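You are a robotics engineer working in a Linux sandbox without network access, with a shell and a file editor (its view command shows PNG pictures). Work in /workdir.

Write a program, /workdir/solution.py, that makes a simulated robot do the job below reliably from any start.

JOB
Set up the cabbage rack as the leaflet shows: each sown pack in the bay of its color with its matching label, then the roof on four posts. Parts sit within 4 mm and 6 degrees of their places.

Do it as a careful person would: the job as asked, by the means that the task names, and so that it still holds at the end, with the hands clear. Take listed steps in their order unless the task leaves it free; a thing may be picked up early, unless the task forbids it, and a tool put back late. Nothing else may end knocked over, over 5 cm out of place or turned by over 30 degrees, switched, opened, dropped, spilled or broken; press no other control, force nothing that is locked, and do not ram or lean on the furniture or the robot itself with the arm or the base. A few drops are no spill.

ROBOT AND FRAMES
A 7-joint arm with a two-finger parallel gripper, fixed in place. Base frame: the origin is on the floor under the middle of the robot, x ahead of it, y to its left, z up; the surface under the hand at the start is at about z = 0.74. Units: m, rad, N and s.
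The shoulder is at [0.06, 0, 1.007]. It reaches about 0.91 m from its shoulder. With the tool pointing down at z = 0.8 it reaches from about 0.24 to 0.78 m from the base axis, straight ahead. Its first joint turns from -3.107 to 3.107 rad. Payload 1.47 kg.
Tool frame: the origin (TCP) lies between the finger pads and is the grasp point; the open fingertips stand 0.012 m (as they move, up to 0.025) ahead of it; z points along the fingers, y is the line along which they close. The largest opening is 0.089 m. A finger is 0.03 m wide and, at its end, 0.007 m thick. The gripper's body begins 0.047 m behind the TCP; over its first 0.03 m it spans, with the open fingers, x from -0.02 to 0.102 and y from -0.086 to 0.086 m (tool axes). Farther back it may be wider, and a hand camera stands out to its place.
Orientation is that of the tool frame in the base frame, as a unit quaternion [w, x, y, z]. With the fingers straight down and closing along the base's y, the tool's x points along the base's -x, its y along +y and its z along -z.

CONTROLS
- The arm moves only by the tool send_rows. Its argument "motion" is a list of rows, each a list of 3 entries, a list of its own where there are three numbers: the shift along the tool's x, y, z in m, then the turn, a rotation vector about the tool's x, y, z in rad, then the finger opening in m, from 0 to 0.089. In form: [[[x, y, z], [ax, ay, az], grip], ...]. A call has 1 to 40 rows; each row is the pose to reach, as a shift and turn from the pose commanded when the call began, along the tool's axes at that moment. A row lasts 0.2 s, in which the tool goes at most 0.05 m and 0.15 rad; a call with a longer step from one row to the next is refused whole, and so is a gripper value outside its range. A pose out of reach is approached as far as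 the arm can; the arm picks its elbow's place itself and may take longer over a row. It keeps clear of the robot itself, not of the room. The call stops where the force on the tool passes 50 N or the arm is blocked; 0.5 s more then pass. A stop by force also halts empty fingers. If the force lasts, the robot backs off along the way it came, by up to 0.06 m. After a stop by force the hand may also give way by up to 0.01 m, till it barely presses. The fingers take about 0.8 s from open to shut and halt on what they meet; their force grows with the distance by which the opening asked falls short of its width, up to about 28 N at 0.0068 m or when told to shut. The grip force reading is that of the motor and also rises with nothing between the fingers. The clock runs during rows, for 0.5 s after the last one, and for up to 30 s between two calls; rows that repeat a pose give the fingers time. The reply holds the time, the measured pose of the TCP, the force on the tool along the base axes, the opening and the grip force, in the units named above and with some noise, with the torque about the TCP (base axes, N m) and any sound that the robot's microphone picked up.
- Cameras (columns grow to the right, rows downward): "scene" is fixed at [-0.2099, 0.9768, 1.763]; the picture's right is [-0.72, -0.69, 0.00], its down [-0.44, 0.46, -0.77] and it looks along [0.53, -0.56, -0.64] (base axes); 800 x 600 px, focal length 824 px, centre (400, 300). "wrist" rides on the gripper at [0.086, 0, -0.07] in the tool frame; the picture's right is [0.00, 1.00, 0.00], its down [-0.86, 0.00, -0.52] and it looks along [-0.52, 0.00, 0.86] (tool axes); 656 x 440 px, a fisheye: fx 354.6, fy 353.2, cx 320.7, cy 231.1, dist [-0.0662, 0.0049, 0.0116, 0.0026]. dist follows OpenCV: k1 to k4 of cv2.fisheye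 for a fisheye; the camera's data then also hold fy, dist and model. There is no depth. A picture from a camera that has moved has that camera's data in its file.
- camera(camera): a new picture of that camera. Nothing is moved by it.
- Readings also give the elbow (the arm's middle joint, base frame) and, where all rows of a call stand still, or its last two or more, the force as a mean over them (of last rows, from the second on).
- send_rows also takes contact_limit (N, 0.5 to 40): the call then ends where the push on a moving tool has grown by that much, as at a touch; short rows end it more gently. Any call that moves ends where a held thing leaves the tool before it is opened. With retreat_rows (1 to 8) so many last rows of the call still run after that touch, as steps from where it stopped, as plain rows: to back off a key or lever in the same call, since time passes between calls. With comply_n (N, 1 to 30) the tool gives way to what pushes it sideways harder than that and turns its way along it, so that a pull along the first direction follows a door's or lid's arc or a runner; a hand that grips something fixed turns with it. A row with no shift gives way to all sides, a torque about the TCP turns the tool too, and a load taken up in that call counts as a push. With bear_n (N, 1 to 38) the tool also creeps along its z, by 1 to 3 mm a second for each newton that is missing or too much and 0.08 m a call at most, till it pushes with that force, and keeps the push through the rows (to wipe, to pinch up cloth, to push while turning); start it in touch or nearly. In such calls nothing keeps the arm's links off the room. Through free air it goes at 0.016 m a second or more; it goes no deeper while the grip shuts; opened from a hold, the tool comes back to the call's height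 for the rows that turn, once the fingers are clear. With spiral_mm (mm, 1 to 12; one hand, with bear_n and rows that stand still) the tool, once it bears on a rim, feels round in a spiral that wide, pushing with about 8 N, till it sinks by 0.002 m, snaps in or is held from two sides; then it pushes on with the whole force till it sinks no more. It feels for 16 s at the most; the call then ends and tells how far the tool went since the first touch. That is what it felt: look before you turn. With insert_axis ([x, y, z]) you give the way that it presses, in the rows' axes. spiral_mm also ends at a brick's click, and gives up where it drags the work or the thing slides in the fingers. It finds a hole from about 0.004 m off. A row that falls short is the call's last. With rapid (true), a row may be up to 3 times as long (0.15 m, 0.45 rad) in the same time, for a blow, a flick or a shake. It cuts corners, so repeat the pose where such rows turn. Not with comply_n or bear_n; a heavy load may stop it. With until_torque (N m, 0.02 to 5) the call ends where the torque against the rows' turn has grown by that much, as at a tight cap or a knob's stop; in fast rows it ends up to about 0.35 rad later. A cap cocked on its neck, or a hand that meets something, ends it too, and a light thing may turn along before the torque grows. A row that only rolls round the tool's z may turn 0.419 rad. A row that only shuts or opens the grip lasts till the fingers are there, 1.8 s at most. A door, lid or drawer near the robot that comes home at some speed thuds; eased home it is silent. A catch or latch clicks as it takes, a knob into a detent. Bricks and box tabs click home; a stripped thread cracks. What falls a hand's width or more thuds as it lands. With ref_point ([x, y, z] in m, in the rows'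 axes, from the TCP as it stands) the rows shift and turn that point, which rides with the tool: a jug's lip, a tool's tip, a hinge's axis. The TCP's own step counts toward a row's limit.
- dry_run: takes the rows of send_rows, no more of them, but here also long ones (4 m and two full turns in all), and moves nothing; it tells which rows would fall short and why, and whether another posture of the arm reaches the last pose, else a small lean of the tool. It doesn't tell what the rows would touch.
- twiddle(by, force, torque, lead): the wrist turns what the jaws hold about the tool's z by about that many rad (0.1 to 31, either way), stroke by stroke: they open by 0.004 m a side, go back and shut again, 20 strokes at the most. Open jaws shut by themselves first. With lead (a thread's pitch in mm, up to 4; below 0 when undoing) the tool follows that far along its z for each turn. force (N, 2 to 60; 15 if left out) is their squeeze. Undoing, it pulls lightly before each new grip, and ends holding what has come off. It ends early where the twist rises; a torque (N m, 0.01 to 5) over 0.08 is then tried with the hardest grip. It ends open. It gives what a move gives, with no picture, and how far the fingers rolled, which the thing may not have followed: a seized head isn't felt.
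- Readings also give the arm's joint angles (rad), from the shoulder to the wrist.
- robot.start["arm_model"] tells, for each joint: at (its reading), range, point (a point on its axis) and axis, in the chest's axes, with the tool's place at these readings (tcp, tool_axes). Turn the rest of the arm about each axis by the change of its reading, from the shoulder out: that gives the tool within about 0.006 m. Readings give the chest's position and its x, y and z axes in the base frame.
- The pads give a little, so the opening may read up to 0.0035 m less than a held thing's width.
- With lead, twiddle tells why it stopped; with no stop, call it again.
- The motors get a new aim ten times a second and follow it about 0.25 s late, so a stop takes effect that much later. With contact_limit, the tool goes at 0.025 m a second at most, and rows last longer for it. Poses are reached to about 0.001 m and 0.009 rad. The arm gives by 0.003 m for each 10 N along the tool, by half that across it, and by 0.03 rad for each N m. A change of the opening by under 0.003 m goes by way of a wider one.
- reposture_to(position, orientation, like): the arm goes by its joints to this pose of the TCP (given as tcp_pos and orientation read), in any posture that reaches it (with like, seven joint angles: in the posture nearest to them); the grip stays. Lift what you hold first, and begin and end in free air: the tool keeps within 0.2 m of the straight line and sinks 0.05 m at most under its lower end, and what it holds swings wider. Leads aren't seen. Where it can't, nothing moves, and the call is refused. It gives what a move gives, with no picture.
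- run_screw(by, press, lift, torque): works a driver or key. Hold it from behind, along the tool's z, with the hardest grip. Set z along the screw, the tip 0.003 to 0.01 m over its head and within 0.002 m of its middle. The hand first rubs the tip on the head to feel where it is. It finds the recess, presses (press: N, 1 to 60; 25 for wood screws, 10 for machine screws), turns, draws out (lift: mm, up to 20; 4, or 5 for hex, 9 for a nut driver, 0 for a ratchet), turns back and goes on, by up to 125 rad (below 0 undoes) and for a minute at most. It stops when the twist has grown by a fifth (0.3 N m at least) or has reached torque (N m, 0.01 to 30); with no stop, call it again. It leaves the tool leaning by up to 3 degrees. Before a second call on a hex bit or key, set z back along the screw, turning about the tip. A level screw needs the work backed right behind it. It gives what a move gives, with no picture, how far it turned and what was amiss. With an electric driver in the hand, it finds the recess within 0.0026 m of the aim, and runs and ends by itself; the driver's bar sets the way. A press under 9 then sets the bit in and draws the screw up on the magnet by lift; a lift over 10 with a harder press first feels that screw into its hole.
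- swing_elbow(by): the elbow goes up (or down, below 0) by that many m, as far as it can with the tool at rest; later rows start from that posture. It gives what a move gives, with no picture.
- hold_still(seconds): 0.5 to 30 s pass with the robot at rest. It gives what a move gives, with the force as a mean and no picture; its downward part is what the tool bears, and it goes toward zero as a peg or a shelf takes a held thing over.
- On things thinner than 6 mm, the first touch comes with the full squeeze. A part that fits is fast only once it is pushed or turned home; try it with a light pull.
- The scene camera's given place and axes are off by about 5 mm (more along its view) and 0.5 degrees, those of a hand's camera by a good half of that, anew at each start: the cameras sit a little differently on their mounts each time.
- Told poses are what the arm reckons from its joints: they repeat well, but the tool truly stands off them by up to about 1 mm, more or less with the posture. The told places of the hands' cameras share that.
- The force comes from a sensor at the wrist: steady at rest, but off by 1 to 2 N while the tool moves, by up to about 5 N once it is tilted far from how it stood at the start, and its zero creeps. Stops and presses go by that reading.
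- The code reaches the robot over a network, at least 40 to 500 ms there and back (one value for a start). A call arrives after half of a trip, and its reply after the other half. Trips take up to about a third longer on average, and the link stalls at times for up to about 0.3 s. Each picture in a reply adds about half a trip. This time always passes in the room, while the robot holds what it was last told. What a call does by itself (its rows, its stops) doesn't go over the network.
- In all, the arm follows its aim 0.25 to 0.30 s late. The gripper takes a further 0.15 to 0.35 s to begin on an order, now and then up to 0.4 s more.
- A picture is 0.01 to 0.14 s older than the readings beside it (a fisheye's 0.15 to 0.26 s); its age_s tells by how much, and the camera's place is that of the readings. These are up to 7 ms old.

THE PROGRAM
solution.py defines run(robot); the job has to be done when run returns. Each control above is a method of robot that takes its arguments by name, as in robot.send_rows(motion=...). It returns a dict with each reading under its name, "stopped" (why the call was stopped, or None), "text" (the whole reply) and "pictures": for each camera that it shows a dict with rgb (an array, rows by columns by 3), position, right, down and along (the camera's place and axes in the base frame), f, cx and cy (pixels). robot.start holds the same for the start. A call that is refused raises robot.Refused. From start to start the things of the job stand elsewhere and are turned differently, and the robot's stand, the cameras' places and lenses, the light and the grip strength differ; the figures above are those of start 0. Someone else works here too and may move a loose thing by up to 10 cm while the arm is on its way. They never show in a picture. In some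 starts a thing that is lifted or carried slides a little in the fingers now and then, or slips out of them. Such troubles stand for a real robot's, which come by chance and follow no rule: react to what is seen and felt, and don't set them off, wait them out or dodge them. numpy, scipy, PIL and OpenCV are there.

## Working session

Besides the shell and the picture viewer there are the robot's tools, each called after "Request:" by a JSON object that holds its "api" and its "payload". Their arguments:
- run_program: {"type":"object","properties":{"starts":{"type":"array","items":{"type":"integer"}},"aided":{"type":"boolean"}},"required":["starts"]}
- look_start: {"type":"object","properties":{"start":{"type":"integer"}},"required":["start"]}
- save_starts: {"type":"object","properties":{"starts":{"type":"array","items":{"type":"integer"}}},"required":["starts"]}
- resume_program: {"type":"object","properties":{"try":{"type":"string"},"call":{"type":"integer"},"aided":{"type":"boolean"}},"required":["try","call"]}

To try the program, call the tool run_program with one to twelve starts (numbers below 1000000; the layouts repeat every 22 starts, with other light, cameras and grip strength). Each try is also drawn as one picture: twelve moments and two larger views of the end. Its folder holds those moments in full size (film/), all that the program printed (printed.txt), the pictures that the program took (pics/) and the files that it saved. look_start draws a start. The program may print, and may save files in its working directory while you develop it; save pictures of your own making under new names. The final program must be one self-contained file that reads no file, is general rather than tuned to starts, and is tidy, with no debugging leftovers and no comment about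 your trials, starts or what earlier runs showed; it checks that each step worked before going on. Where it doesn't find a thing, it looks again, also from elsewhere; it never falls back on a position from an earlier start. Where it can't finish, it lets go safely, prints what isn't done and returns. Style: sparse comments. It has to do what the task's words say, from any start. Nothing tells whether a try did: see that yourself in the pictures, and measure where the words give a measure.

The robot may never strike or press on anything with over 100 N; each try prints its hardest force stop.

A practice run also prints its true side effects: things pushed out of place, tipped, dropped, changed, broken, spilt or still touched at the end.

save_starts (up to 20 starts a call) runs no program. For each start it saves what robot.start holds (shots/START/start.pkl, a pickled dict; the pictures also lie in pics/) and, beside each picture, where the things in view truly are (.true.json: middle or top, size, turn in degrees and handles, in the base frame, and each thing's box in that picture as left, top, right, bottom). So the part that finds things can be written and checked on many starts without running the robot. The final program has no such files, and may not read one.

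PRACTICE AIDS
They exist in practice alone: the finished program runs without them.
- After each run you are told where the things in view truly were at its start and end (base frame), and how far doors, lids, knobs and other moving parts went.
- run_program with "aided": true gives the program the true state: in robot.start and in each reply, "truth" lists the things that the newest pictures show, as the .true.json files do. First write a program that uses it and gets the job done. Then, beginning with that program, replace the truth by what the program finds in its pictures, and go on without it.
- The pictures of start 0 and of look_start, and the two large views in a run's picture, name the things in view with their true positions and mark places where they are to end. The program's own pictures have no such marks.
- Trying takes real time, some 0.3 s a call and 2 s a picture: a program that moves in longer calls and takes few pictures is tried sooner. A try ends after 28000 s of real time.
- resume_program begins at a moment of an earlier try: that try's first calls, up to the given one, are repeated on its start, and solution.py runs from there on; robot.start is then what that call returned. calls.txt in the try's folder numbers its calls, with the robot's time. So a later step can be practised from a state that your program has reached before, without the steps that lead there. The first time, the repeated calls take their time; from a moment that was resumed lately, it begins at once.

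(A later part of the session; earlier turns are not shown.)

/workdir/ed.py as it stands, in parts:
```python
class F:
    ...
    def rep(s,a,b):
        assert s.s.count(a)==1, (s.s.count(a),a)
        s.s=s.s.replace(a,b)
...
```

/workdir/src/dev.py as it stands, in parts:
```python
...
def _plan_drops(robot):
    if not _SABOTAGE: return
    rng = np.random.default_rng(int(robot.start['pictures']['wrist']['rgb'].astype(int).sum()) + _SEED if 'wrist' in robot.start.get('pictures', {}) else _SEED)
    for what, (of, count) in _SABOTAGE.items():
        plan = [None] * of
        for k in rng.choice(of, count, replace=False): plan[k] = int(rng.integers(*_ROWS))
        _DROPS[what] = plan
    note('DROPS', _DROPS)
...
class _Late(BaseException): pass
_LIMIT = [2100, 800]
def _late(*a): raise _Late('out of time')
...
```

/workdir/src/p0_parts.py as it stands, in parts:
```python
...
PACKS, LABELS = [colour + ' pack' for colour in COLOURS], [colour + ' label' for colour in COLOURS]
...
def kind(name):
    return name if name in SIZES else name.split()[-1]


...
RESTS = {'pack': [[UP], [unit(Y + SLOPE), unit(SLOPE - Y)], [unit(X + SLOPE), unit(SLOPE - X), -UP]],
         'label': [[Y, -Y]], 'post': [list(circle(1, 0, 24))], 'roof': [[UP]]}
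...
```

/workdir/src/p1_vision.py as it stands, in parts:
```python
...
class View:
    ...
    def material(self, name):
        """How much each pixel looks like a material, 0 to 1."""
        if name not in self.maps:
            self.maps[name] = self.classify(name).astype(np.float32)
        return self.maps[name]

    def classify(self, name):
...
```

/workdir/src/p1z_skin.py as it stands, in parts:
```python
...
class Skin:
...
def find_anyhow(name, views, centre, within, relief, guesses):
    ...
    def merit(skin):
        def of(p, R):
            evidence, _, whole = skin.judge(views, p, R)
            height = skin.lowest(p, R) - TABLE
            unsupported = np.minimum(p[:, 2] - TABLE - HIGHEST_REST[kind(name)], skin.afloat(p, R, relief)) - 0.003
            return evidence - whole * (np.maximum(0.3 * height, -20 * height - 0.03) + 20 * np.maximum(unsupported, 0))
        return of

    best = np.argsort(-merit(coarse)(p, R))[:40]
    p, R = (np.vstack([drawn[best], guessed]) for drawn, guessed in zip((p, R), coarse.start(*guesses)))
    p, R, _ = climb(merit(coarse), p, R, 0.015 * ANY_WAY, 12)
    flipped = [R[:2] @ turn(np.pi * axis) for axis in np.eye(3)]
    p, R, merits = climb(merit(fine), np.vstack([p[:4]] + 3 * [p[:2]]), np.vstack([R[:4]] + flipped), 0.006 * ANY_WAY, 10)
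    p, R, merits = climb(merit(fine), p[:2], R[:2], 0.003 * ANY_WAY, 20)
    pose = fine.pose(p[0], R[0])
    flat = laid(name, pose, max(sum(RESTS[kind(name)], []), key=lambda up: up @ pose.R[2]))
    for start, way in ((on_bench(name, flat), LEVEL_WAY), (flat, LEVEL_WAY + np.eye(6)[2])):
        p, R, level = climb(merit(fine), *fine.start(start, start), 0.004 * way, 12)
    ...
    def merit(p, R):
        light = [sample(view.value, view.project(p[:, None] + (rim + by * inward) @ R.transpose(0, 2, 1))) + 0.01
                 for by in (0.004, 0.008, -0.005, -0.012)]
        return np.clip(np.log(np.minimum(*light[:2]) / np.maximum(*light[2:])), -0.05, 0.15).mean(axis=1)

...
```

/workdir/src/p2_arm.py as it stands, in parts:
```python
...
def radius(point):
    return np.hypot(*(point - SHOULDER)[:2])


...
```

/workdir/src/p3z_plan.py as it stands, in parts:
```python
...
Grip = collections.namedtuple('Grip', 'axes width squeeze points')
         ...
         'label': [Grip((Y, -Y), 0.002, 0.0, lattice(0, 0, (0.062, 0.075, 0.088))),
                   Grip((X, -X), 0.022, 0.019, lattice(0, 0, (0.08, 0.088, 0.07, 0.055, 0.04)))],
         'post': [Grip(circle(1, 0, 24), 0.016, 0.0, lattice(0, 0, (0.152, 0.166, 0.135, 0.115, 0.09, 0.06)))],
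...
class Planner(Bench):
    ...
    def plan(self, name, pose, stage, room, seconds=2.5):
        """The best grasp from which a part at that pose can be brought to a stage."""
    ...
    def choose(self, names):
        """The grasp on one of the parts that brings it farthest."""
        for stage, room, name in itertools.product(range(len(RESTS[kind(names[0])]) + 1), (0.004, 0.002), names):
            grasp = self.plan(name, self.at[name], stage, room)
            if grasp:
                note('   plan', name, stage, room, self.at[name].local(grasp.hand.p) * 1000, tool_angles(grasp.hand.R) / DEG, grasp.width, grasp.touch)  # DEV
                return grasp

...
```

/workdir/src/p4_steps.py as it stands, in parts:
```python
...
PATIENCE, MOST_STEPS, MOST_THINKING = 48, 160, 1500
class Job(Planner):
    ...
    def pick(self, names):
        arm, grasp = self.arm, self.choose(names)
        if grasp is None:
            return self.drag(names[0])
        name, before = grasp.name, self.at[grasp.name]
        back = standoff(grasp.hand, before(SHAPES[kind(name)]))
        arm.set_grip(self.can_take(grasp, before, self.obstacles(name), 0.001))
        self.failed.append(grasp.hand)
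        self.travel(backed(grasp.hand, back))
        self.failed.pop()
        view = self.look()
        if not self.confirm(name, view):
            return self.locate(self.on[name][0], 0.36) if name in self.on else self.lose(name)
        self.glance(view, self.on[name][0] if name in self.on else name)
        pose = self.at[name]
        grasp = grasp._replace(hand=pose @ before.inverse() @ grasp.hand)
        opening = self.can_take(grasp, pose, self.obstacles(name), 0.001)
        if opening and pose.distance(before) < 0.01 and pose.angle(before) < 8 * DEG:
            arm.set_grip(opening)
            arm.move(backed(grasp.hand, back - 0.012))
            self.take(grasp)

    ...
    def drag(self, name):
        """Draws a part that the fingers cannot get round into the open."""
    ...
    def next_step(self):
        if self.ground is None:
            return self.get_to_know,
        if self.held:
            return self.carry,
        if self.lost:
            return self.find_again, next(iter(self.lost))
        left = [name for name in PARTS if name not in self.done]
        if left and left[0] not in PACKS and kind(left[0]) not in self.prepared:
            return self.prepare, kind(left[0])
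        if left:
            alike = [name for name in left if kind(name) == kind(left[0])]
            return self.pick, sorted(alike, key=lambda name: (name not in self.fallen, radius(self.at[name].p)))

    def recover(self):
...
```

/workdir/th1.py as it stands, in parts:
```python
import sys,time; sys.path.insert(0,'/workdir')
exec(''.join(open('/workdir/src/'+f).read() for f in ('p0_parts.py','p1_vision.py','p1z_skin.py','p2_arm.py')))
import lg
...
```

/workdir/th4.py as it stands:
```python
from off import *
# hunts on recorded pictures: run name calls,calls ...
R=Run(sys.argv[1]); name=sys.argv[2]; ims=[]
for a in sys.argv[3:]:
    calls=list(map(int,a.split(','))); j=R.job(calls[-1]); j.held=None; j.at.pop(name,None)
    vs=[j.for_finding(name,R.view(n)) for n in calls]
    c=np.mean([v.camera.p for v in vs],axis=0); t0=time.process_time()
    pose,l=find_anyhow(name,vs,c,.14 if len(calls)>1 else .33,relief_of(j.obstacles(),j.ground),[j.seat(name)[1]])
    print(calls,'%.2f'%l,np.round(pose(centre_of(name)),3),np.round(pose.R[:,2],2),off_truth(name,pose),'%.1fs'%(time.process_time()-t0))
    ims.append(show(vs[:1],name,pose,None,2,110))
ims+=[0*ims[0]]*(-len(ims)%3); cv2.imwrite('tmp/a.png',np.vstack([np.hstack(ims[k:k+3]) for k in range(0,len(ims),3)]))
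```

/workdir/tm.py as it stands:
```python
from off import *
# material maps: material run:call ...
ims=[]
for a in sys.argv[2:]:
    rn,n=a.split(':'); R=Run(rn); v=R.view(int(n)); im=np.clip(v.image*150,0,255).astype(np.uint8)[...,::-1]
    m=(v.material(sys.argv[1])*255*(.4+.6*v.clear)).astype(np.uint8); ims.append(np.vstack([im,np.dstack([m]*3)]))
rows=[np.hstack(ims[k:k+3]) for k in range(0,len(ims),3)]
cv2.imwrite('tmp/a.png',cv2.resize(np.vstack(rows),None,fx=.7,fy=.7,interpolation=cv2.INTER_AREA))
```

```bash
cd /workdir
cat > e1.py <<'E'
from ed import F
with F('p1_vision.py') as f:
    f.rep("""            self.maps[name] = self.classify(name).astype(np.float32)
        return self.maps[name]
""","""            self.maps[name] = np.uint8(255 * self.classify(name))
        return self.maps[name] * np.float32(1 / 255)
""")
with F('p1z_skin.py') as f:
    f.rep("    best = np.argsort(-merit(coarse)(p, R))[:40]\n    p, R = (","    best = np.argsort(-np.concatenate(list(map(merit(coarse), np.split(p, 9), np.split(R, 9)))))[:40]\n    p, R = (")
with F('p3z_plan.py') as f:
    f.rep("Grip((X, -X), 0.022, 0.019,","Grip((X, -X), 0.022, 0.016,")
with F('p4_steps.py') as f:
    f.rep("""        arm, grasp = self.arm, self.choose(names)
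        if grasp is None:
            return self.drag(names[0])
""","""        arm, grasp = self.arm, self.choose(names)
        if grasp is None:
            return self.drag(names[0])
""")
    f.rep("""            alike = [name for name in left if kind(name) == kind(left[0])]
            return self.pick, sorted(alike, key=lambda name: (name not in self.fallen, radius(self.at[name].p)))
""","""            alike = [name for name in left if kind(name) == kind(left[0])]
            return self.pick, sorted(alike, key=lambda name: radius(self.at[name].p))
""")
    f.rep("""        arm, grasp = self.arm, self.choose(names)
        if grasp is None:
            return self.drag(names[0])
""","""        arm, fallen = self.arm, [name for name in names if name in self.fallen]
        grasp = self.choose(fallen) or self.choose([name for name in names if name not in fallen and (name in PACKS or not fallen)])
        if grasp is None:
            return self.drag((fallen or names)[0])
""")
with F('p3z_plan.py') as f:
    f.rep("for stage, room, name in itertools.product(range(len(RESTS[kind(names[0])]) + 1), (0.004, 0.002), names):\n            grasp = self.plan(name, self.at[name], stage, room)\n",
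          "for stage, room, name in itertools.product(range(4), (0.004, 0.002), names):\n            grasp = stage <= len(RESTS[kind(name)]) and self.plan(name, self.at[name], stage, room)\n")
with F('dev.py') as f:
    f.rep("rng.choice(of, count, replace=False)","rng.choice(of, int(count + rng.random()), replace=False)")
    f.rep("_LIMIT = [2100, 800]","_LIMIT = [2100, 800]; PATIENCE = 30")
E
python3 e1.py && SAB="{'pack':(5,.6),'label':(5,1),'post':(4,1),'roof':(1,.4)},1,(5,26)" ./build.sh; (while true; do free -m | awk 'NR==2{print $3}'; sleep 20; done > tmp/mem.txt 2>&1 &)
```

```text
2085 solution.py
```

Request:
{"api": "run_program", "payload": {"starts": [3,4,5,6,7,8,10,11,13,14], "aided": true}}

```text
start 3: the program ran to its end; ended at 822 s after 407 calls; force stops 0; side effects: none; picture: runs/022_start3/film.png
truly, at the start (base frame, m): rack base middle [0.615, 0.122, 0.76], turned -88.0 degrees; green cell pack middle [0.53, 0.532, 0.769], turned -179.0 degrees; green stake label middle [0.486, -0.203, 0.796], turned -94.0 degrees; red cell pack middle [0.411, 0.412, 0.769], turned -87.0 degrees; red stake label middle [0.493, -0.107, 0.796], turned -94.0 degrees; yellow cell pack middle [0.724, 0.578, 0.769], turned 81.0 degrees; yellow stake label middle [0.484, -0.235, 0.796], turned -94.0 degrees; blue cell pack middle [0.63, 0.351, 0.769], turned -93.0 degrees; blue stake label middle [0.488, -0.139, 0.796], turned -94.0 degrees; purple cell pack middle [0.442, 0.561, 0.769], turned 179.0 degrees; purple stake label middle [0.486, -0.171, 0.796], turned -94.0 degrees; roof post middle [0.605, -0.131, 0.849], turned -99.0 degrees; roof post middle [0.598, -0.179, 0.849], turned -99.0 degrees; roof post middle [0.59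, -0.226, 0.849], turned -99.0 degrees; roof post middle [0.583, -0.274, 0.849], turned -99.0 degrees; rack roof middle [0.416, 0.169, 0.757], turned -93.0 degrees
truly, at the end (base frame, m): rack base middle [0.615, 0.122, 0.76], turned -88.0 degrees; green cell pack middle [0.61, 0.236, 0.779], turned -87.0 degrees; green stake label middle [0.653, 0.238, 0.822], turned -87.0 degrees; red cell pack middle [0.613, 0.18, 0.779], turned -88.0 degrees; red stake label middle [0.656, 0.181, 0.822], turned -87.0 degrees; yellow cell pack middle [0.615, 0.122, 0.779], turned -87.0 degrees; yellow stake label middle [0.659, 0.124, 0.822], turned -88.0 degrees; blue cell pack middle [0.618, 0.063, 0.779], turned -88.0 degrees; blue stake label middle [0.66, 0.064, 0.822], turned -88.0 degrees; purple cell pack middle [0.622, 0.006, 0.779], turned -88.0 degrees; purple stake label middle [0.665, 0.009, 0.822], turned -90.0 degrees; roof post middle [0.661, 0.28, 0.853], turned -43.0 degrees; roof post middle [0.674, -0.032, 0.853], turned -72.0 degrees; roof post middle [0.557, 0.275, 0.853], turned -31.0 degrees; roof post middle [0.57, -0.036, 0.853], turned 51.0 degrees; rack roof middle [0.64, 0.125, 0.877], turned -90.0 degrees
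Not done: roof (no clear way).

start 4: the program ran to its end; ended at 395 s after 210 calls; force stops 0; side effects: none; picture: runs/022_start4/film.png
truly, at the start (base frame, m): rack base middle [0.598, 0.079, 0.76], turned -98.0 degrees; green cell pack middle [0.624, 0.445, 0.769], turned -84.0 degrees; green stake label middle [0.388, -0.211, 0.796], turned -87.0 degrees; red cell pack middle [0.38, 0.362, 0.769], turned -117.0 degrees; red stake label middle [0.383, -0.115, 0.796], turned -87.0 degrees; yellow cell pack middle [0.677, 0.532, 0.769], turned -95.0 degrees; yellow stake label middle [0.389, -0.243, 0.796], turned -87.0 degrees; blue cell pack middle [0.667, 0.338, 0.769], turned -54.0 degrees; blue stake label middle [0.382, -0.148, 0.796], turned -87.0 degrees; purple cell pack middle [0.439, 0.567, 0.769], turned 100.0 degrees; purple stake label middle [0.383, -0.179, 0.796], turned -87.0 degrees; roof post middle [0.597, -0.199, 0.849], turned -82.0 degrees; roof post middle [0.603, -0.247, 0.849], turned -82.0 degrees; roof post middle [0.609, -0.294, 0.849], turned -82.0 degrees; roof post middle [0.615, -0.342, 0.849], turned -82.0 degrees; rack roof middle [0.406, 0.11, 0.757], turned -90.0 degrees
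truly, at the end (base frame, m): rack base middle [0.596, 0.071, 0.76], turned -97.0 degrees; green cell pack middle [0.476, -0.186, 0.798], turned -93.0 degrees; green stake label middle [0.388, -0.211, 0.796], turned -87.0 degrees; red cell pack middle [0.604, 0.127, 0.779], turned -97.0 degrees; red stake label middle [0.383, -0.115, 0.796], turned -87.0 degrees; yellow cell pack middle [0.677, 0.532, 0.769], turned -95.0 degrees; yellow stake label middle [0.389, -0.243, 0.796], turned -87.0 degrees; blue cell pack middle [0.589, 0.012, 0.779], turned -96.0 degrees; blue stake label middle [0.382, -0.148, 0.796], turned -87.0 degrees; purple cell pack middle [0.581, -0.045, 0.779], turned -98.0 degrees; purple stake label middle [0.383, -0.179, 0.796], turned -87.0 degrees; roof post middle [0.597, -0.199, 0.849], turned -82.0 degrees; roof post middle [0.603, -0.247, 0.849], turned -82.0 degrees; roof post middle [0.609, -0.294, 0.849], turned -82.0 degrees; roof post middle [0.615, -0.342, 0.849], turned -82.0 degrees; rack roof middle [0.406, 0.11, 0.757], turned -90.0 degrees
Not done: green pack, yellow pack, green label, red label, yellow label, blue label, purple label, first post, second post, third post, fourth post, roof (the arm was stopped on its way).

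start 5: the program ran to its end; ended at 336 s after 191 calls; force stops 0; side effects: none; picture: runs/022_start5/film.png
truly, at the start (base frame, m): rack base middle [0.559, 0.045, 0.76], turned -94.0 degrees; green cell pack middle [0.66, 0.446, 0.769], turned 123.0 degrees; green stake label middle [0.468, -0.314, 0.796], turned -98.0 degrees; red cell pack middle [0.409, 0.274, 0.769], turned -87.0 degrees; red stake label middle [0.482, -0.219, 0.796], turned -98.0 degrees; yellow cell pack middle [0.46, 0.549, 0.769], turned -103.0 degrees; yellow stake label middle [0.463, -0.346, 0.796], turned -98.0 degrees; blue cell pack middle [0.581, 0.312, 0.769], turned -78.0 degrees; blue stake label middle [0.474, -0.251, 0.796], turned -98.0 degrees; purple cell pack middle [0.42, 0.422, 0.769], turned -126.0 degrees; purple stake label middle [0.47, -0.282, 0.796], turned -98.0 degrees; roof post middle [0.665, -0.214, 0.849], turned -95.0 degrees; roof post middle [0.66, -0.262, 0.849], turned -95.0 degrees; roof post middle [0.656, -0.309, 0.849], turned -95.0 degrees; roof post middle [0.652, -0.357, 0.849], turned -95.0 degrees; rack roof middle [0.337, 0.013, 0.757], turned -95.0 degrees
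truly, at the end (base frame, m): rack base middle [0.559, 0.045, 0.76], turned -94.0 degrees; green cell pack middle [0.66, 0.446, 0.769], turned 123.0 degrees; green stake label middle [0.468, -0.314, 0.796], turned -98.0 degrees; red cell pack middle [0.564, 0.102, 0.779], turned -94.0 degrees; red stake label middle [0.482, -0.219, 0.796], turned -98.0 degrees; yellow cell pack middle [0.366, 0.257, 0.798], turned -147.0 degrees; yellow stake label middle [0.463, -0.346, 0.796], turned -98.0 degrees; blue cell pack middle [0.554, -0.012, 0.779], turned -94.0 degrees; blue stake label middle [0.474, -0.251, 0.796], turned -98.0 degrees; purple cell pack middle [0.55, -0.071, 0.779], turned -95.0 degrees; purple stake label middle [0.47, -0.282, 0.796], turned -98.0 degrees; roof post middle [0.665, -0.214, 0.849], turned -95.0 degrees; roof post middle [0.66, -0.262, 0.849], turned -95.0 degrees; roof post middle [0.656, -0.309, 0.849], turned -95.0 degrees; roof post middle [0.652, -0.357, 0.849], turned -95.0 degrees; rack roof middle [0.337, 0.013, 0.757], turned -95.0 degrees
Not done: green pack, yellow pack, green label, red label, yellow label, blue label, purple label, first post, second post, third post, fourth post, roof (the arm was stopped on its way).

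start 6: the program ran to its end; ended at 243 s after 173 calls; force stops 0; side effects: none; picture: runs/022_start6/film.png
truly, at the start (base frame, m): rack base middle [0.605, 0.059, 0.76], turned -93.0 degrees; green cell pack middle [0.711, 0.494, 0.769], turned 74.0 degrees; green stake label middle [0.463, -0.278, 0.796], turned -100.0 degrees; red cell pack middle [0.42, 0.333, 0.769], turned -103.0 degrees; red stake label middle [0.479, -0.184, 0.796], turned -100.0 degrees; yellow cell pack middle [0.546, 0.44, 0.769], turned 7.0 degrees; yellow stake label middle [0.457, -0.31, 0.796], turned -100.0 degrees; blue cell pack middle [0.679, 0.36, 0.769], turned 0.0 degrees; blue stake label middle [0.471, -0.215, 0.796], turned -100.0 degrees; purple cell pack middle [0.438, 0.475, 0.769], turned -164.0 degrees; purple stake label middle [0.466, -0.246, 0.796], turned -100.0 degrees; roof post middle [0.594, -0.197, 0.849], turned -99.0 degrees; roof post middle [0.587, -0.244, 0.849], turned -99.0 degrees; roof post middle [0.58, -0.292, 0.849], turned -99.0 degrees; roof post middle [0.573, -0.339, 0.849], turned -99.0 degrees; rack roof middle [0.413, 0.098, 0.757], turned -90.0 degrees
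truly, at the end (base frame, m): rack base middle [0.605, 0.059, 0.76], turned -93.0 degrees; green cell pack middle [0.711, 0.494, 0.769], turned 74.0 degrees; green stake label middle [0.463, -0.278, 0.796], turned -100.0 degrees; red cell pack middle [0.607, 0.118, 0.779], turned -93.0 degrees; red stake label middle [0.479, -0.184, 0.796], turned -100.0 degrees; yellow cell pack middle [0.427, 0.441, 0.798], turned 31.0 degrees; yellow stake label middle [0.457, -0.31, 0.796], turned -100.0 degrees; blue cell pack middle [0.679, 0.36, 0.769], turned 0.0 degrees; blue stake label middle [0.471, -0.215, 0.796], turned -100.0 degrees; purple cell pack middle [0.599, -0.057, 0.779], turned -93.0 degrees; purple stake label middle [0.466, -0.246, 0.796], turned -100.0 degrees; roof post middle [0.594, -0.197, 0.849], turned -99.0 degrees; roof post middle [0.587, -0.244, 0.849], turned -99.0 degrees; roof post middle [0.58, -0.292, 0.849], turned -99.0 degrees; roof post middle [0.573, -0.339, 0.849], turned -99.0 degrees; rack roof middle [0.413, 0.098, 0.757], turned -90.0 degrees
Not done: green pack, yellow pack, blue pack, green label, red label, yellow label, blue label, purple label, first post, second post, third post, fourth post, roof (the arm was stopped on its way).

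start 7: the program ran to its end; ended at 564 s after 265 calls; force stops 0; side effects: none; picture: runs/022_start7/film.png
truly, at the start (base frame, m): rack base middle [0.564, 0.216, 0.76], turned -87.0 degrees; green cell pack middle [0.591, 0.523, 0.769], turned -98.0 degrees; green stake label middle [0.346, -0.117, 0.796], turned -113.0 degrees; red cell pack middle [0.381, 0.446, 0.769], turned 77.0 degrees; red stake label middle [0.382, -0.029, 0.796], turned -113.0 degrees; yellow cell pack middle [0.687, 0.615, 0.769], turned 116.0 degrees; yellow stake label middle [0.333, -0.147, 0.796], turned -113.0 degrees; blue cell pack middle [0.557, 0.438, 0.769], turned -88.0 degrees; blue stake label middle [0.368, -0.057, 0.796], turned -113.0 degrees; purple cell pack middle [0.365, 0.586, 0.769], turned 33.0 degrees; purple stake label middle [0.355, -0.087, 0.796], turned -113.0 degrees; roof post middle [0.599, -0.087, 0.849], turned -64.0 degrees; roof post middle [0.62, -0.13, 0.849], turned -64.0 degrees; roof post middle [0.641, -0.173, 0.849], turned -64.0 degrees; roof post middle [0.662, -0.216, 0.849], turned -64.0 degrees; rack roof middle [0.384, 0.209, 0.757], turned -92.0 degrees
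truly, at the end (base frame, m): rack base middle [0.564, 0.216, 0.76], turned -87.0 degrees; green cell pack middle [0.558, 0.333, 0.779], turned -86.0 degrees; green stake label middle [0.602, 0.336, 0.822], turned -86.0 degrees; red cell pack middle [0.561, 0.274, 0.779], turned -87.0 degrees; red stake label middle [0.381, -0.031, 0.796], turned -112.0 degrees; yellow cell pack middle [0.564, 0.217, 0.779], turned -87.0 degrees; yellow stake label middle [0.606, 0.219, 0.822], turned -87.0 degrees; blue cell pack middle [0.568, 0.158, 0.779], turned -87.0 degrees; blue stake label middle [0.61, 0.161, 0.822], turned -87.0 degrees; purple cell pack middle [0.571, 0.1, 0.779], turned -87.0 degrees; purple stake label middle [0.612, 0.103, 0.822], turned -87.0 degrees; roof post middle [0.599, -0.087, 0.849], turned -64.0 degrees; roof post middle [0.62, -0.13, 0.849], turned -64.0 degrees; roof post middle [0.641, -0.173, 0.849], turned -64.0 degrees; roof post middle [0.662, -0.216, 0.849], turned -64.0 degrees; rack roof middle [0.384, 0.209, 0.757], turned -92.0 degrees
Not done: red label, blue label, first post, second post, third post, fourth post, roof (the blue label is not to be found).

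start 8: the program ran to its end; ended at 279 s after 132 calls; force stops 0; side effects: none; picture: runs/022_start8/film.png
truly, at the start (base frame, m): rack base middle [0.566, 0.021, 0.76], turned -92.0 degrees; green cell pack middle [0.654, 0.354, 0.769], turned 95.0 degrees; green stake label middle [0.362, -0.271, 0.796], turned -117.0 degrees; red cell pack middle [0.364, 0.305, 0.769], turned -86.0 degrees; red stake label middle [0.405, -0.185, 0.796], turned -117.0 degrees; yellow cell pack middle [0.51, 0.552, 0.769], turned 109.0 degrees; yellow stake label middle [0.348, -0.3, 0.796], turned -117.0 degrees; blue cell pack middle [0.511, 0.287, 0.769], turned -97.0 degrees; blue stake label middle [0.388, -0.213, 0.796], turned -117.0 degrees; purple cell pack middle [0.385, 0.429, 0.769], turned 102.0 degrees; purple stake label middle [0.374, -0.241, 0.796], turned -117.0 degrees; roof post middle [0.647, -0.232, 0.849], turned -111.0 degrees; roof post middle [0.63, -0.277, 0.849], turned -111.0 degrees; roof post middle [0.613, -0.322, 0.849], turned -111.0 degrees; roof post middle [0.595, -0.367, 0.849], turned -111.0 degrees; rack roof middle [0.39, 0.052, 0.757], turned -93.0 degrees
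truly, at the end (base frame, m): rack base middle [0.566, 0.021, 0.76], turned -92.0 degrees; green cell pack middle [0.654, 0.354, 0.769], turned 95.0 degrees; green stake label middle [0.362, -0.271, 0.796], turned -117.0 degrees; red cell pack middle [0.388, 0.325, 0.798], turned 41.0 degrees; red stake label middle [0.405, -0.185, 0.796], turned -117.0 degrees; yellow cell pack middle [0.51, 0.552, 0.769], turned 109.0 degrees; yellow stake label middle [0.348, -0.3, 0.796], turned -117.0 degrees; blue cell pack middle [0.511, 0.287, 0.769], turned -97.0 degrees; blue stake label middle [0.388, -0.213, 0.796], turned -117.0 degrees; purple cell pack middle [0.385, 0.429, 0.769], turned 102.0 degrees; purple stake label middle [0.374, -0.241, 0.796], turned -117.0 degrees; roof post middle [0.647, -0.232, 0.849], turned -111.0 degrees; roof post middle [0.63, -0.277, 0.849], turned -111.0 degrees; roof post middle [0.613, -0.322, 0.849], turned -111.0 degrees; roof post middle [0.595, -0.367, 0.849], turned -111.0 degrees; rack roof middle [0.39, 0.052, 0.757], turned -93.0 degrees
Not done: green pack, red pack, yellow pack, blue pack, purple pack, green label, red label, yellow label, blue label, purple label, first post, second post, third post, fourth post, roof (the arm was stopped on its way).

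start 10: the program ran to its end; ended at 220 s after 135 calls; force stops 0; side effects: none; picture: runs/022_start10/film.png
truly, at the start (base frame, m): rack base middle [0.398, 0.467, 0.76], turned -59.0 degrees; green cell pack middle [0.217, 0.773, 0.769], turned 77.0 degrees; green stake label middle [0.52, 0.121, 0.796], turned -12.0 degrees; red cell pack middle [0.069, 0.52, 0.769], turned -42.0 degrees; red stake label middle [0.426, 0.141, 0.796], turned -12.0 degrees; yellow cell pack middle [-0.049, 0.753, 0.769], turned 96.0 degrees; yellow stake label middle [0.552, 0.114, 0.796], turned -12.0 degrees; blue cell pack middle [0.187, 0.61, 0.769], turned -47.0 degrees; blue stake label middle [0.457, 0.132, 0.796], turned -12.0 degrees; purple cell pack middle [0.013, 0.59, 0.769], turned -68.0 degrees; purple stake label middle [0.488, 0.125, 0.796], turned -12.0 degrees; roof post middle [0.602, 0.298, 0.849], turned -44.0 degrees; roof post middle [0.636, 0.264, 0.849], turned -44.0 degrees; roof post middle [0.671, 0.23, 0.849], turned -44.0 degrees; roof post middle [0.705, 0.197, 0.849], turned -44.0 degrees; rack roof middle [0.257, 0.303, 0.757], turned -47.0 degrees
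truly, at the end (base frame, m): rack base middle [0.398, 0.467, 0.76], turned -59.0 degrees; green cell pack middle [0.217, 0.773, 0.769], turned 77.0 degrees; green stake label middle [0.52, 0.121, 0.796], turned -12.0 degrees; red cell pack middle [0.527, 0.222, 0.798], turned 124.0 degrees; red stake label middle [0.426, 0.141, 0.796], turned -12.0 degrees; yellow cell pack middle [-0.049, 0.753, 0.769], turned 96.0 degrees; yellow stake label middle [0.552, 0.114, 0.796], turned -12.0 degrees; blue cell pack middle [0.187, 0.61, 0.769], turned -47.0 degrees; blue stake label middle [0.457, 0.132, 0.796], turned -12.0 degrees; purple cell pack middle [0.01, 0.598, 0.769], turned -56.0 degrees; purple stake label middle [0.488, 0.125, 0.796], turned -12.0 degrees; roof post middle [0.602, 0.298, 0.849], turned -44.0 degrees; roof post middle [0.636, 0.264, 0.849], turned -44.0 degrees; roof post middle [0.671, 0.23, 0.849], turned -44.0 degrees; roof post middle [0.705, 0.197, 0.849], turned -44.0 degrees; rack roof middle [0.257, 0.303, 0.757], turned -47.0 degrees
Not done: green pack, red pack, yellow pack, blue pack, purple pack, green label, red label, yellow label, blue label, purple label, first post, second post, third post, fourth post, roof (the arm was stopped on its way).

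start 11: the program ran to its end; ended at 785 s after 412 calls; force stops 0; side effects: none; picture: runs/022_start11/film.png
truly, at the start (base frame, m): rack base middle [0.581, 0.043, 0.76], turned -93.0 degrees; green cell pack middle [0.572, 0.391, 0.769], turned 63.0 degrees; green stake label middle [0.541, -0.306, 0.796], turned -74.0 degrees; red cell pack middle [0.421, 0.301, 0.769], turned -106.0 degrees; red stake label middle [0.515, -0.214, 0.796], turned -74.0 degrees; yellow cell pack middle [0.65, 0.513, 0.769], turned -118.0 degrees; yellow stake label middle [0.55, -0.337, 0.796], turned -74.0 degrees; blue cell pack middle [0.57, 0.287, 0.769], turned -108.0 degrees; blue stake label middle [0.521, -0.245, 0.796], turned -74.0 degrees; purple cell pack middle [0.422, 0.471, 0.769], turned 97.0 degrees; purple stake label middle [0.53, -0.276, 0.796], turned -74.0 degrees; roof post middle [0.665, -0.228, 0.849], turned -70.0 degrees; roof post middle [0.681, -0.273, 0.849], turned -70.0 degrees; roof post middle [0.697, -0.319, 0.849], turned -70.0 degrees; roof post middle [0.713, -0.364, 0.849], turned -70.0 degrees; rack roof middle [0.395, 0.045, 0.757], turned -92.0 degrees
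truly, at the end (base frame, m): rack base middle [0.581, 0.043, 0.76], turned -93.0 degrees; green cell pack middle [0.588, 0.16, 0.779], turned -93.0 degrees; red cell pack middle [0.584, 0.103, 0.779], turned -93.0 degrees; yellow cell pack middle [0.583, 0.042, 0.779], turned -93.0 degrees; blue cell pack middle [0.579, -0.014, 0.779], turned -93.0 degrees; purple cell pack middle [0.575, -0.072, 0.779], turned -93.0 degrees; purple stake label middle [0.618, -0.078, 0.822], turned -93.0 degrees; roof post middle [0.641, 0.196, 0.853], turned -33.0 degrees; roof post middle [0.625, -0.115, 0.853], turned -62.0 degrees; roof post middle [0.537, 0.202, 0.853], turned -15.0 degrees; roof post middle [0.521, -0.11, 0.853], turned -63.0 degrees; rack roof middle [0.582, 0.044, 0.952], turned -93.0 degrees; leaflet middle [0.856, 0.155, 0.873], turned -83.0 degrees
The cabbage rack is set up.

start 13: the program ran to its end; ended at 256 s after 171 calls; force stops 0; side effects: none; picture: runs/022_start13/film.png
truly, at the start (base frame, m): rack base middle [0.546, 0.042, 0.76], turned -96.0 degrees; green cell pack middle [0.505, 0.369, 0.769], turned -92.0 degrees; green stake label middle [0.355, -0.303, 0.796], turned -91.0 degrees; red cell pack middle [0.348, 0.276, 0.769], turned -74.0 degrees; red stake label middle [0.357, -0.207, 0.796], turned -91.0 degrees; yellow cell pack middle [0.641, 0.481, 0.769], turned -95.0 degrees; yellow stake label middle [0.355, -0.335, 0.796], turned -91.0 degrees; blue cell pack middle [0.545, 0.287, 0.769], turned 102.0 degrees; blue stake label middle [0.354, -0.239, 0.796], turned -91.0 degrees; purple cell pack middle [0.35, 0.433, 0.769], turned 76.0 degrees; purple stake label middle [0.353, -0.271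, 0.796], turned -91.0 degrees; roof post middle [0.594, -0.24, 0.849], turned -118.0 degrees; roof post middle [0.571, -0.282, 0.849], turned -118.0 degrees; roof post middle [0.548, -0.325, 0.849], turned -118.0 degrees; roof post middle [0.525, -0.367, 0.849], turned -118.0 degrees; rack roof middle [0.343, 0.038, 0.757], turned -89.0 degrees
truly, at the end (base frame, m): rack base middle [0.546, 0.042, 0.76], turned -96.0 degrees; green cell pack middle [0.505, 0.369, 0.769], turned -92.0 degrees; green stake label middle [0.355, -0.303, 0.796], turned -91.0 degrees; red cell pack middle [0.552, 0.1, 0.779], turned -96.0 degrees; red stake label middle [0.357, -0.207, 0.796], turned -91.0 degrees; yellow cell pack middle [0.641, 0.481, 0.769], turned -95.0 degrees; yellow stake label middle [0.355, -0.335, 0.796], turned -91.0 degrees; blue cell pack middle [0.325, 0.378, 0.757], turned 161.0 degrees; blue stake label middle [0.354, -0.239, 0.796], turned -91.0 degrees; purple cell pack middle [0.535, -0.074, 0.779], turned -96.0 degrees; purple stake label middle [0.353, -0.271, 0.796], turned -91.0 degrees; roof post middle [0.594, -0.24, 0.849], turned -118.0 degrees; roof post middle [0.571, -0.282, 0.849], turned -118.0 degrees; roof post middle [0.548, -0.325, 0.849], turned -118.0 degrees; roof post middle [0.525, -0.367, 0.849], turned -118.0 degrees; rack roof middle [0.343, 0.038, 0.757], turned -89.0 degrees
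Not done: green pack, yellow pack, blue pack, green label, red label, yellow label, blue label, purple label, first post, second post, third post, fourth post, roof (the arm was stopped on its way).

start 14: the program ran to its end; ended at 1057 s after 486 calls; force stops 0; side effects: none; picture: runs/022_start14/film.png
truly, at the start (base frame, m): rack base middle [0.617, 0.144, 0.76], turned -102.0 degrees; green cell pack middle [0.726, 0.54, 0.769], turned -89.0 degrees; green stake label middle [0.404, -0.197, 0.796], turned -96.0 degrees; red cell pack middle [0.454, 0.385, 0.769], turned -89.0 degrees; red stake label middle [0.414, -0.102, 0.796], turned -96.0 degrees; yellow cell pack middle [0.508, 0.5, 0.769], turned 17.0 degrees; yellow stake label middle [0.401, -0.229, 0.796], turned -96.0 degrees; blue cell pack middle [0.637, 0.435, 0.769], turned 29.0 degrees; blue stake label middle [0.408, -0.134, 0.796], turned -96.0 degrees; purple cell pack middle [0.385, 0.508, 0.769], turned 149.0 degrees; purple stake label middle [0.405, -0.165, 0.796], turned -96.0 degrees; roof post middle [0.618, -0.105, 0.849], turned -113.0 degrees; roof post middle [0.6, -0.149, 0.849], turned -113.0 degrees; roof post middle [0.581, -0.193, 0.849], turned -113.0 degrees; roof post middle [0.562, -0.237, 0.849], turned -113.0 degrees; rack roof middle [0.416, 0.153, 0.757], turned -93.0 degrees
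truly, at the end (base frame, m): rack base middle [0.617, 0.144, 0.76], turned -102.0 degrees; green cell pack middle [0.641, 0.256, 0.779], turned -102.0 degrees; red cell pack middle [0.629, 0.2, 0.779], turned -102.0 degrees; yellow cell pack middle [0.619, 0.145, 0.779], turned -102.0 degrees; blue cell pack middle [0.607, 0.087, 0.779], turned -102.0 degrees; purple cell pack middle [0.593, 0.029, 0.779], turned -102.0 degrees; roof post middle [0.534, 0.002, 0.853], turned -101.0 degrees; roof post middle [0.597, 0.307, 0.853], turned -99.0 degrees; roof post middle [0.636, -0.019, 0.853], turned -117.0 degrees; roof post middle [0.699, 0.286, 0.853], turned -87.0 degrees; rack roof middle [0.617, 0.143, 0.952], turned -101.0 degrees; leaflet middle [0.846, 0.186, 0.873], turned -91.0 degrees
The cabbage rack is set up.
```

```bash
cd /workdir; sort -n tmp/mem.txt | tail -1; pkill -f "free -m"; awk '/SABOTAGE/{f=1} f' runs/022_start8/notes.txt | grep -v "measure\|STEP carry" | cut -c1-215 | head -42
```

```text
2019
31 84s SABOTAGE row 1 of 20
33 88s    STOP sabotage [0.326 0.267 0.863] [0.569 0.0788 0.864] [-0.3 -0.2 0] 0 [0.457 -0.155 0.33 2.52 0.075 0.766 0.656]
33 88s SETBACK the arm was stopped on its way
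34 90s LOST red pack [0.325 0.267 0.806]
36 91s STEP find_again red pack
39 98s    hunt red pack 0.985 [0.364 0.353 0.757] [0.993 -0 0.12] T[-0.6 0.7 0.4 y0.8 t83]
45 107s    hunted red pack 0.903 [0.365 0.352 0.757] [0.993 0 0.12] T[-0.4 -0.1 0.4 y0.7 t83]
45 107s STEP pick ['red pack', 'blue pack', 'purple pack', 'green pack', 'yellow pack']
45 107s    plan red pack 2 0.004 [14.2 -51.5 30.7] [3.57 35.7 2.15] 0.0609 False
48 117s    confirm red pack 0.983 [0.523 0.568 0] T[0.3 0.5 0.4 y0.6 t83]
51 124s    gripped red pack 0.06 [-0.8 -0.3 -0.1] [0.286 0.349 0.101]
52 127s SETBACK the arm was stopped on its way
53 128s LOST red pack [0.367 0.321 0.802]
55 130s STEP find_again red pack
57 136s    reposture [0.911 0.112 0.028 1.42 -0.005 1.61 0.002]
60 141s    hunt red pack 0.967 [0.362 0.351 0.757] [0.993 0 0.12] T[0.3 1.6 0.4 y-0.5 t83]
66 150s    hunted red pack 0.901 [0.362 0.349 0.757] [0.993 0 0.12] T[-0.3 -0.3 0.4 y0.6 t83]
66 150s STEP pick ['red pack', 'blue pack', 'purple pack', 'green pack', 'yellow pack']
66 150s    plan red pack 2 0.004 [14.2 -51.5 30.7] [-1.61 35.7 2.15] 0.0609 False
69 160s    confirm red pack 0.986 [0.469 0.769 0] T[0.3 0.5 0.4 y0.3 t83]
73 170s    gripped red pack 0.06 [-0.7 -0.6 -0.2] [0.139 0.31 -0.199]
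75 172s    held red pack 0.144 0.319 [-0.736 -1.55 -4.21] [0.493 0.318 1.16] T[-1.8 -5.3 3.4 y-9.6 t85]!tilt88
75 172s    held red pack 0.156 0.319 [-0.725 -1.54 -4.22] [0.515 0.262 1.23] T[-1.8 -5.3 3.4 y-7.8 t85]!tilt88
79 183s    shown 0.93 [0.662 -0.606 0.989 0.0566 3.78 0.238] 0.232 [-11 -1.69 0.452] [-0.0779 -8.87 -0.233] T[-6.3 3.2 3.2 y0.9 t90] T[3.1 -2.1 -0.0 y1.1 t90]
80 183s    held red pack 0.278 0.286 [-7.42 1.26 -0.537] [-1.84 12.6 -0.0132] T[-5.7 4.3 0.8 y-13.1 t90]!tilt86
80 183s    held red pack 0.416 0.281 [-7.98 1.98 -0.139] [-1.61 13.4 -0.0763] T[-5.9 4.1 0.1 y-13.9 t90]!tilt86
84 194s    shown 0.927 [0.677 -0.613 0.986 0.0519 3.77 0.229] 0.929 [-12.8 -0.241 0.758] [0.0168 -13.3 -0.154] T[4.9 -2.2 10.3 y0.7 t90] T[-0.3 1.3 -0.9 y0.9 t90]
85 194s    held red pack 0.161 0.252 [18.2 -0.795 -3.79] [0.0949 -3.57 -10.6] T[7.1 -6.8 12.0 y7.9 t90]!tilt93
85 194s    held red pack 0.165 0.225 [5.98 4.2 -0.0067] [2.35 -2.46 -5.97] T[4.5 -1.2 0.6 y5.0 t90]
89 205s    shown 0.927 [0.784 -0.503 0.954 0.156 3.65 0.245] 0.211 [-1.21 -1.28 0.198] [-0.0701 -0.0119 0.0654] T[1.0 -1.2 -0.5 y-0.1 t90] T[2.1 -2.0 0.5 y-0.1 t90]
90 205s    held red pack 0 0.357 [0 0 0] [0 0 0] T[1.0 -1.2 -0.5 y-0.1 t90]
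90 205s    held red pack 0 0.375 [-0.979 -1.34 -0.104] [-0.18 -0.83 0.149] T[2.5 -1.8 0.5 y0.7 t90]
90 205s    free place 2 0.03 True 0 [0.405 0.304 0.795]
92 214s    held red pack 0.208 0.244 [-5.09 -5.86 1.28] [0.463 0.668 1.66] T[-5.9 -3.1 6.4 y0.1 t83]
92 214s    held red pack 0.192 0.25 [0.858 1.04 -0.56] [0.157 -1.32 0.115] T[-1.6 -0.5 -0.8 y1.9 t83]
93 214s    held red pack 0.162 0.276 [-5.21 -3.59 1.16] [0.777 0.623 2.05] T[-6.1 -3.1 4.3 y0.2 t83]
93 214s    held red pack 0.233 0.264 [-15 -11.3 4.19] [1.67 3.54 6.06] T[-13.5 -7.2 12.7 y-2.2 t83]
93 214s    free place 2 0.03 True 0 [0.405 0.304 0.795]
95 218s    held red pack 0.176 0.294 [-1.19 -1.53 -0.166] [0.171 0.0433 0.341] T[-2.9 -1.9 1.6 y0.7 t83]
95 218s    held red pack 0.213 0.265 [-0.94 2.16 -0.28] [0.195 -0.156 0.353] T[-3.0 -1.6 -2.1 y0.9 t83]
96 218s    held red pack 0.173 0.278 [-6.64 -5.28 1.34] [0.768 0.846 2.17] T[-7.3 -4.6 5.8 y0.1 t83]
96 218s    held red pack 0.194 0.258 [-1.18 -1.78 -0.0579] [-0.652 0.922 -2.1] T[-2.7 -1.5 1.4 y-0.5 t83]
```

```bash
cd /workdir && awk '/^96 /{f=1} f' runs/022_start8/notes.txt | grep -v "measure\|STEP carry\|held" | cut -c1-215 | head -14; for s in 4 5 6 10 13; do echo == $s; awk '/SABOTAGE/{f=1} f' runs/022_start$s/notes.txt | grep -E "plan|LOST|STOP|lowered|free|hunted|drag" | grep -v sabotage| cut -c1-175 | head -12; done
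```

```text
96 218s    free place 2 0.03 True 0 [0.405 0.304 0.795]
99 222s    free place 2 0.03 True 0 [0.405 0.304 0.795]
102 226s    free place 2 0.03 True 0 [0.405 0.304 0.795]
105 230s    free place 2 0.03 True 0 [0.405 0.304 0.795]
108 235s    free place 2 0.03 True 0 [0.405 0.304 0.795]
111 239s    free place 2 0.03 True 0 [0.405 0.304 0.795]
114 243s    free place 2 0.03 True 0 [0.405 0.304 0.795]
117 247s    free place 2 0.03 True 0 [0.405 0.304 0.795]
118 252s    STOP None [0.403 0.331 0.888] [0.401 0.33 0.879] [0.8 -0.5 16.5] 0.0255 [0.866 0.737 -0.211 1.26 0.176 1.87 -0.138]
118 252s SETBACK the arm was stopped on its way
119 254s LOST red pack [0.408 0.304 0.831]
122 257s STEP find_again red pack
125 264s    hunt red pack 0.946 [0.387 0.326 0.798] [0 -0.993 0.12] T[-1.2 1.1 0.1 y1.0 t83]
131 273s    hunted red pack 0.832 [0.388 0.325 0.798] [0 -0.993 0.12] T[-0.1 0.3 0.1 y0.7 t83]
== 4
86 190s LOST green pack [0.633 0.314 0.806]
97 207s    hunted green pack 0.893 [0.641 0.3 0.757] [-0.993 0 0.12] T[0.9 -0.5 0.4 y-0.3 t83]
97 207s    plan green pack 3 0.004 [-9.36 20.5 29.9] [11.7 -0 -0.882] 0.0604 False
121 244s    free place 4 0.03 True -60 [0.506 -0.192 0.773]
126 260s    lowered [-0.52 0.557 -11.7] [-0.2 0.3 1.6] 0.058
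129 265s    plan green pack 2 0.004 [-6.35 -13.6 29] [-85.5 -36 -0.253] 0.058 False
152 304s    free place 2 0.03 True -60 [0.506 -0.194 0.795]
155 315s    free place 2 0.03 True -60 [0.506 -0.194 0.795]
158 319s    free place 2 0.03 True -60 [0.506 -0.194 0.795]
161 323s    free place 2 0.03 True -60 [0.506 -0.194 0.795]
164 327s    free place 2 0.03 True -60 [0.506 -0.194 0.795]
167 331s    free place 2 0.03 True -60 [0.506 -0.194 0.795]
== 5
85 170s LOST yellow pack [0.567 0.321 0.836]
96 187s    hunted yellow pack 0.848 [0.583 0.325 0.757] [-0.993 0 0.12] T[-0.7 1.0 0.4 y0.9 t83]
96 187s    plan yellow pack 2 0.004 [-14.1 25.5 30.9] [147 31.8 -3.49] 0.0658 False
119 236s    free place 2 0.03 True 0 [0.383 0.234 0.795]
122 244s    free place 2 0.03 True 0 [0.383 0.234 0.795]
125 248s    free place 2 0.03 True 0 [0.383 0.234 0.795]
128 251s    free place 2 0.03 True 0 [0.383 0.234 0.795]
131 255s    free place 2 0.03 True 0 [0.383 0.234 0.795]
134 259s    free place 2 0.03 True 0 [0.383 0.234 0.795]
137 262s    free place 2 0.03 True 0 [0.383 0.234 0.795]
140 266s    free place 2 0.03 True 0 [0.383 0.234 0.795]
143 270s    free place 2 0.03 True 0 [0.383 0.234 0.795]
== 6
66 117s LOST yellow pack [0.606 0.0574 0.805]
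77 130s    hunted yellow pack 0.915 [0.606 0.122 0.825] [-0.993 0 0.12] T[0.4 -2.7 -0.4 y-0.5 t83]
77 130s    plan yellow pack 2 0.004 [-13.5 -16.7 29.6] [11 -23.9 -7.09] 0.058 False
100 157s    free place 2 0.03 True -15 [0.527 0.36 0.795]
103 164s    free place 2 0.03 True -15 [0.494 0.4 0.795]
106 168s    free place 2 0.03 True -15 [0.457 0.436 0.795]
109 171s    free place 2 0.03 True -15 [0.418 0.469 0.795]
112 174s    free place 2 0.03 True -15 [0.418 0.469 0.795]
115 177s    free place 2 0.03 True -15 [0.418 0.469 0.795]
118 180s    free place 2 0.03 True -15 [0.418 0.469 0.795]
121 183s    free place 2 0.03 True -15 [0.418 0.469 0.795]
124 186s    free place 2 0.03 True -15 [0.418 0.469 0.795]
== 10
28 59s LOST red pack [0.0691 0.466 0.806]
39 74s    hunted red pack 0.895 [0.0564 0.531 0.757] [0.993 -0 0.12] T[0.4 0.6 0.4 y0.1 t83]
41 80s    plan red pack 2 0.004 [14.2 -51.5 30.7] [30.9 35.7 2.15] 0.0609 False
66 114s    free place 2 0.03 True 105 [0.554 0.237 0.795]
69 122s    free place 2 0.03 True 105 [0.554 0.237 0.795]
72 126s    free place 2 0.03 True 105 [0.554 0.237 0.795]
75 130s    free place 2 0.03 True 105 [0.554 0.237 0.795]
78 134s    free place 2 0.03 True 105 [0.554 0.237 0.795]
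81 139s    free place 2 0.03 True 105 [0.554 0.237 0.795]
84 143s    free place 2 0.03 True 105 [0.554 0.237 0.795]
87 147s    free place 2 0.03 True 105 [0.554 0.237 0.795]
90 151s    free place 2 0.03 True 105 [0.554 0.237 0.795]
== 13
65 130s LOST blue pack [0.55 0.264 0.836]
76 148s    hunted blue pack 0.887 [0.549 0.266 0.757] [0.993 0 0.12] T[-1.2 -0.3 0.4 y-0.1 t83]
76 148s    plan blue pack 3 0.002 [11.8 18.6 30.2] [-24.4 -11.9 -1.02] 0.0611 False
99 186s    free place 3 0.03 True 15 [0.329 0.364 0.754]
102 192s    free place 3 0.03 True 15 [0.297 0.386 0.754]
105 195s    free place 3 0.03 True 15 [0.297 0.386 0.754]
108 198s    free place 3 0.03 True 15 [0.297 0.386 0.754]
111 200s    free place 3 0.03 True 15 [0.297 0.386 0.754]
114 203s    free place 3 0.03 True 15 [0.297 0.386 0.754]
117 205s    free place 3 0.03 True 15 [0.297 0.386 0.754]
120 208s    free place 3 0.03 True 15 [0.297 0.386 0.754]
123 210s    free place 3 0.03 True 15 [0.297 0.386 0.754]
```

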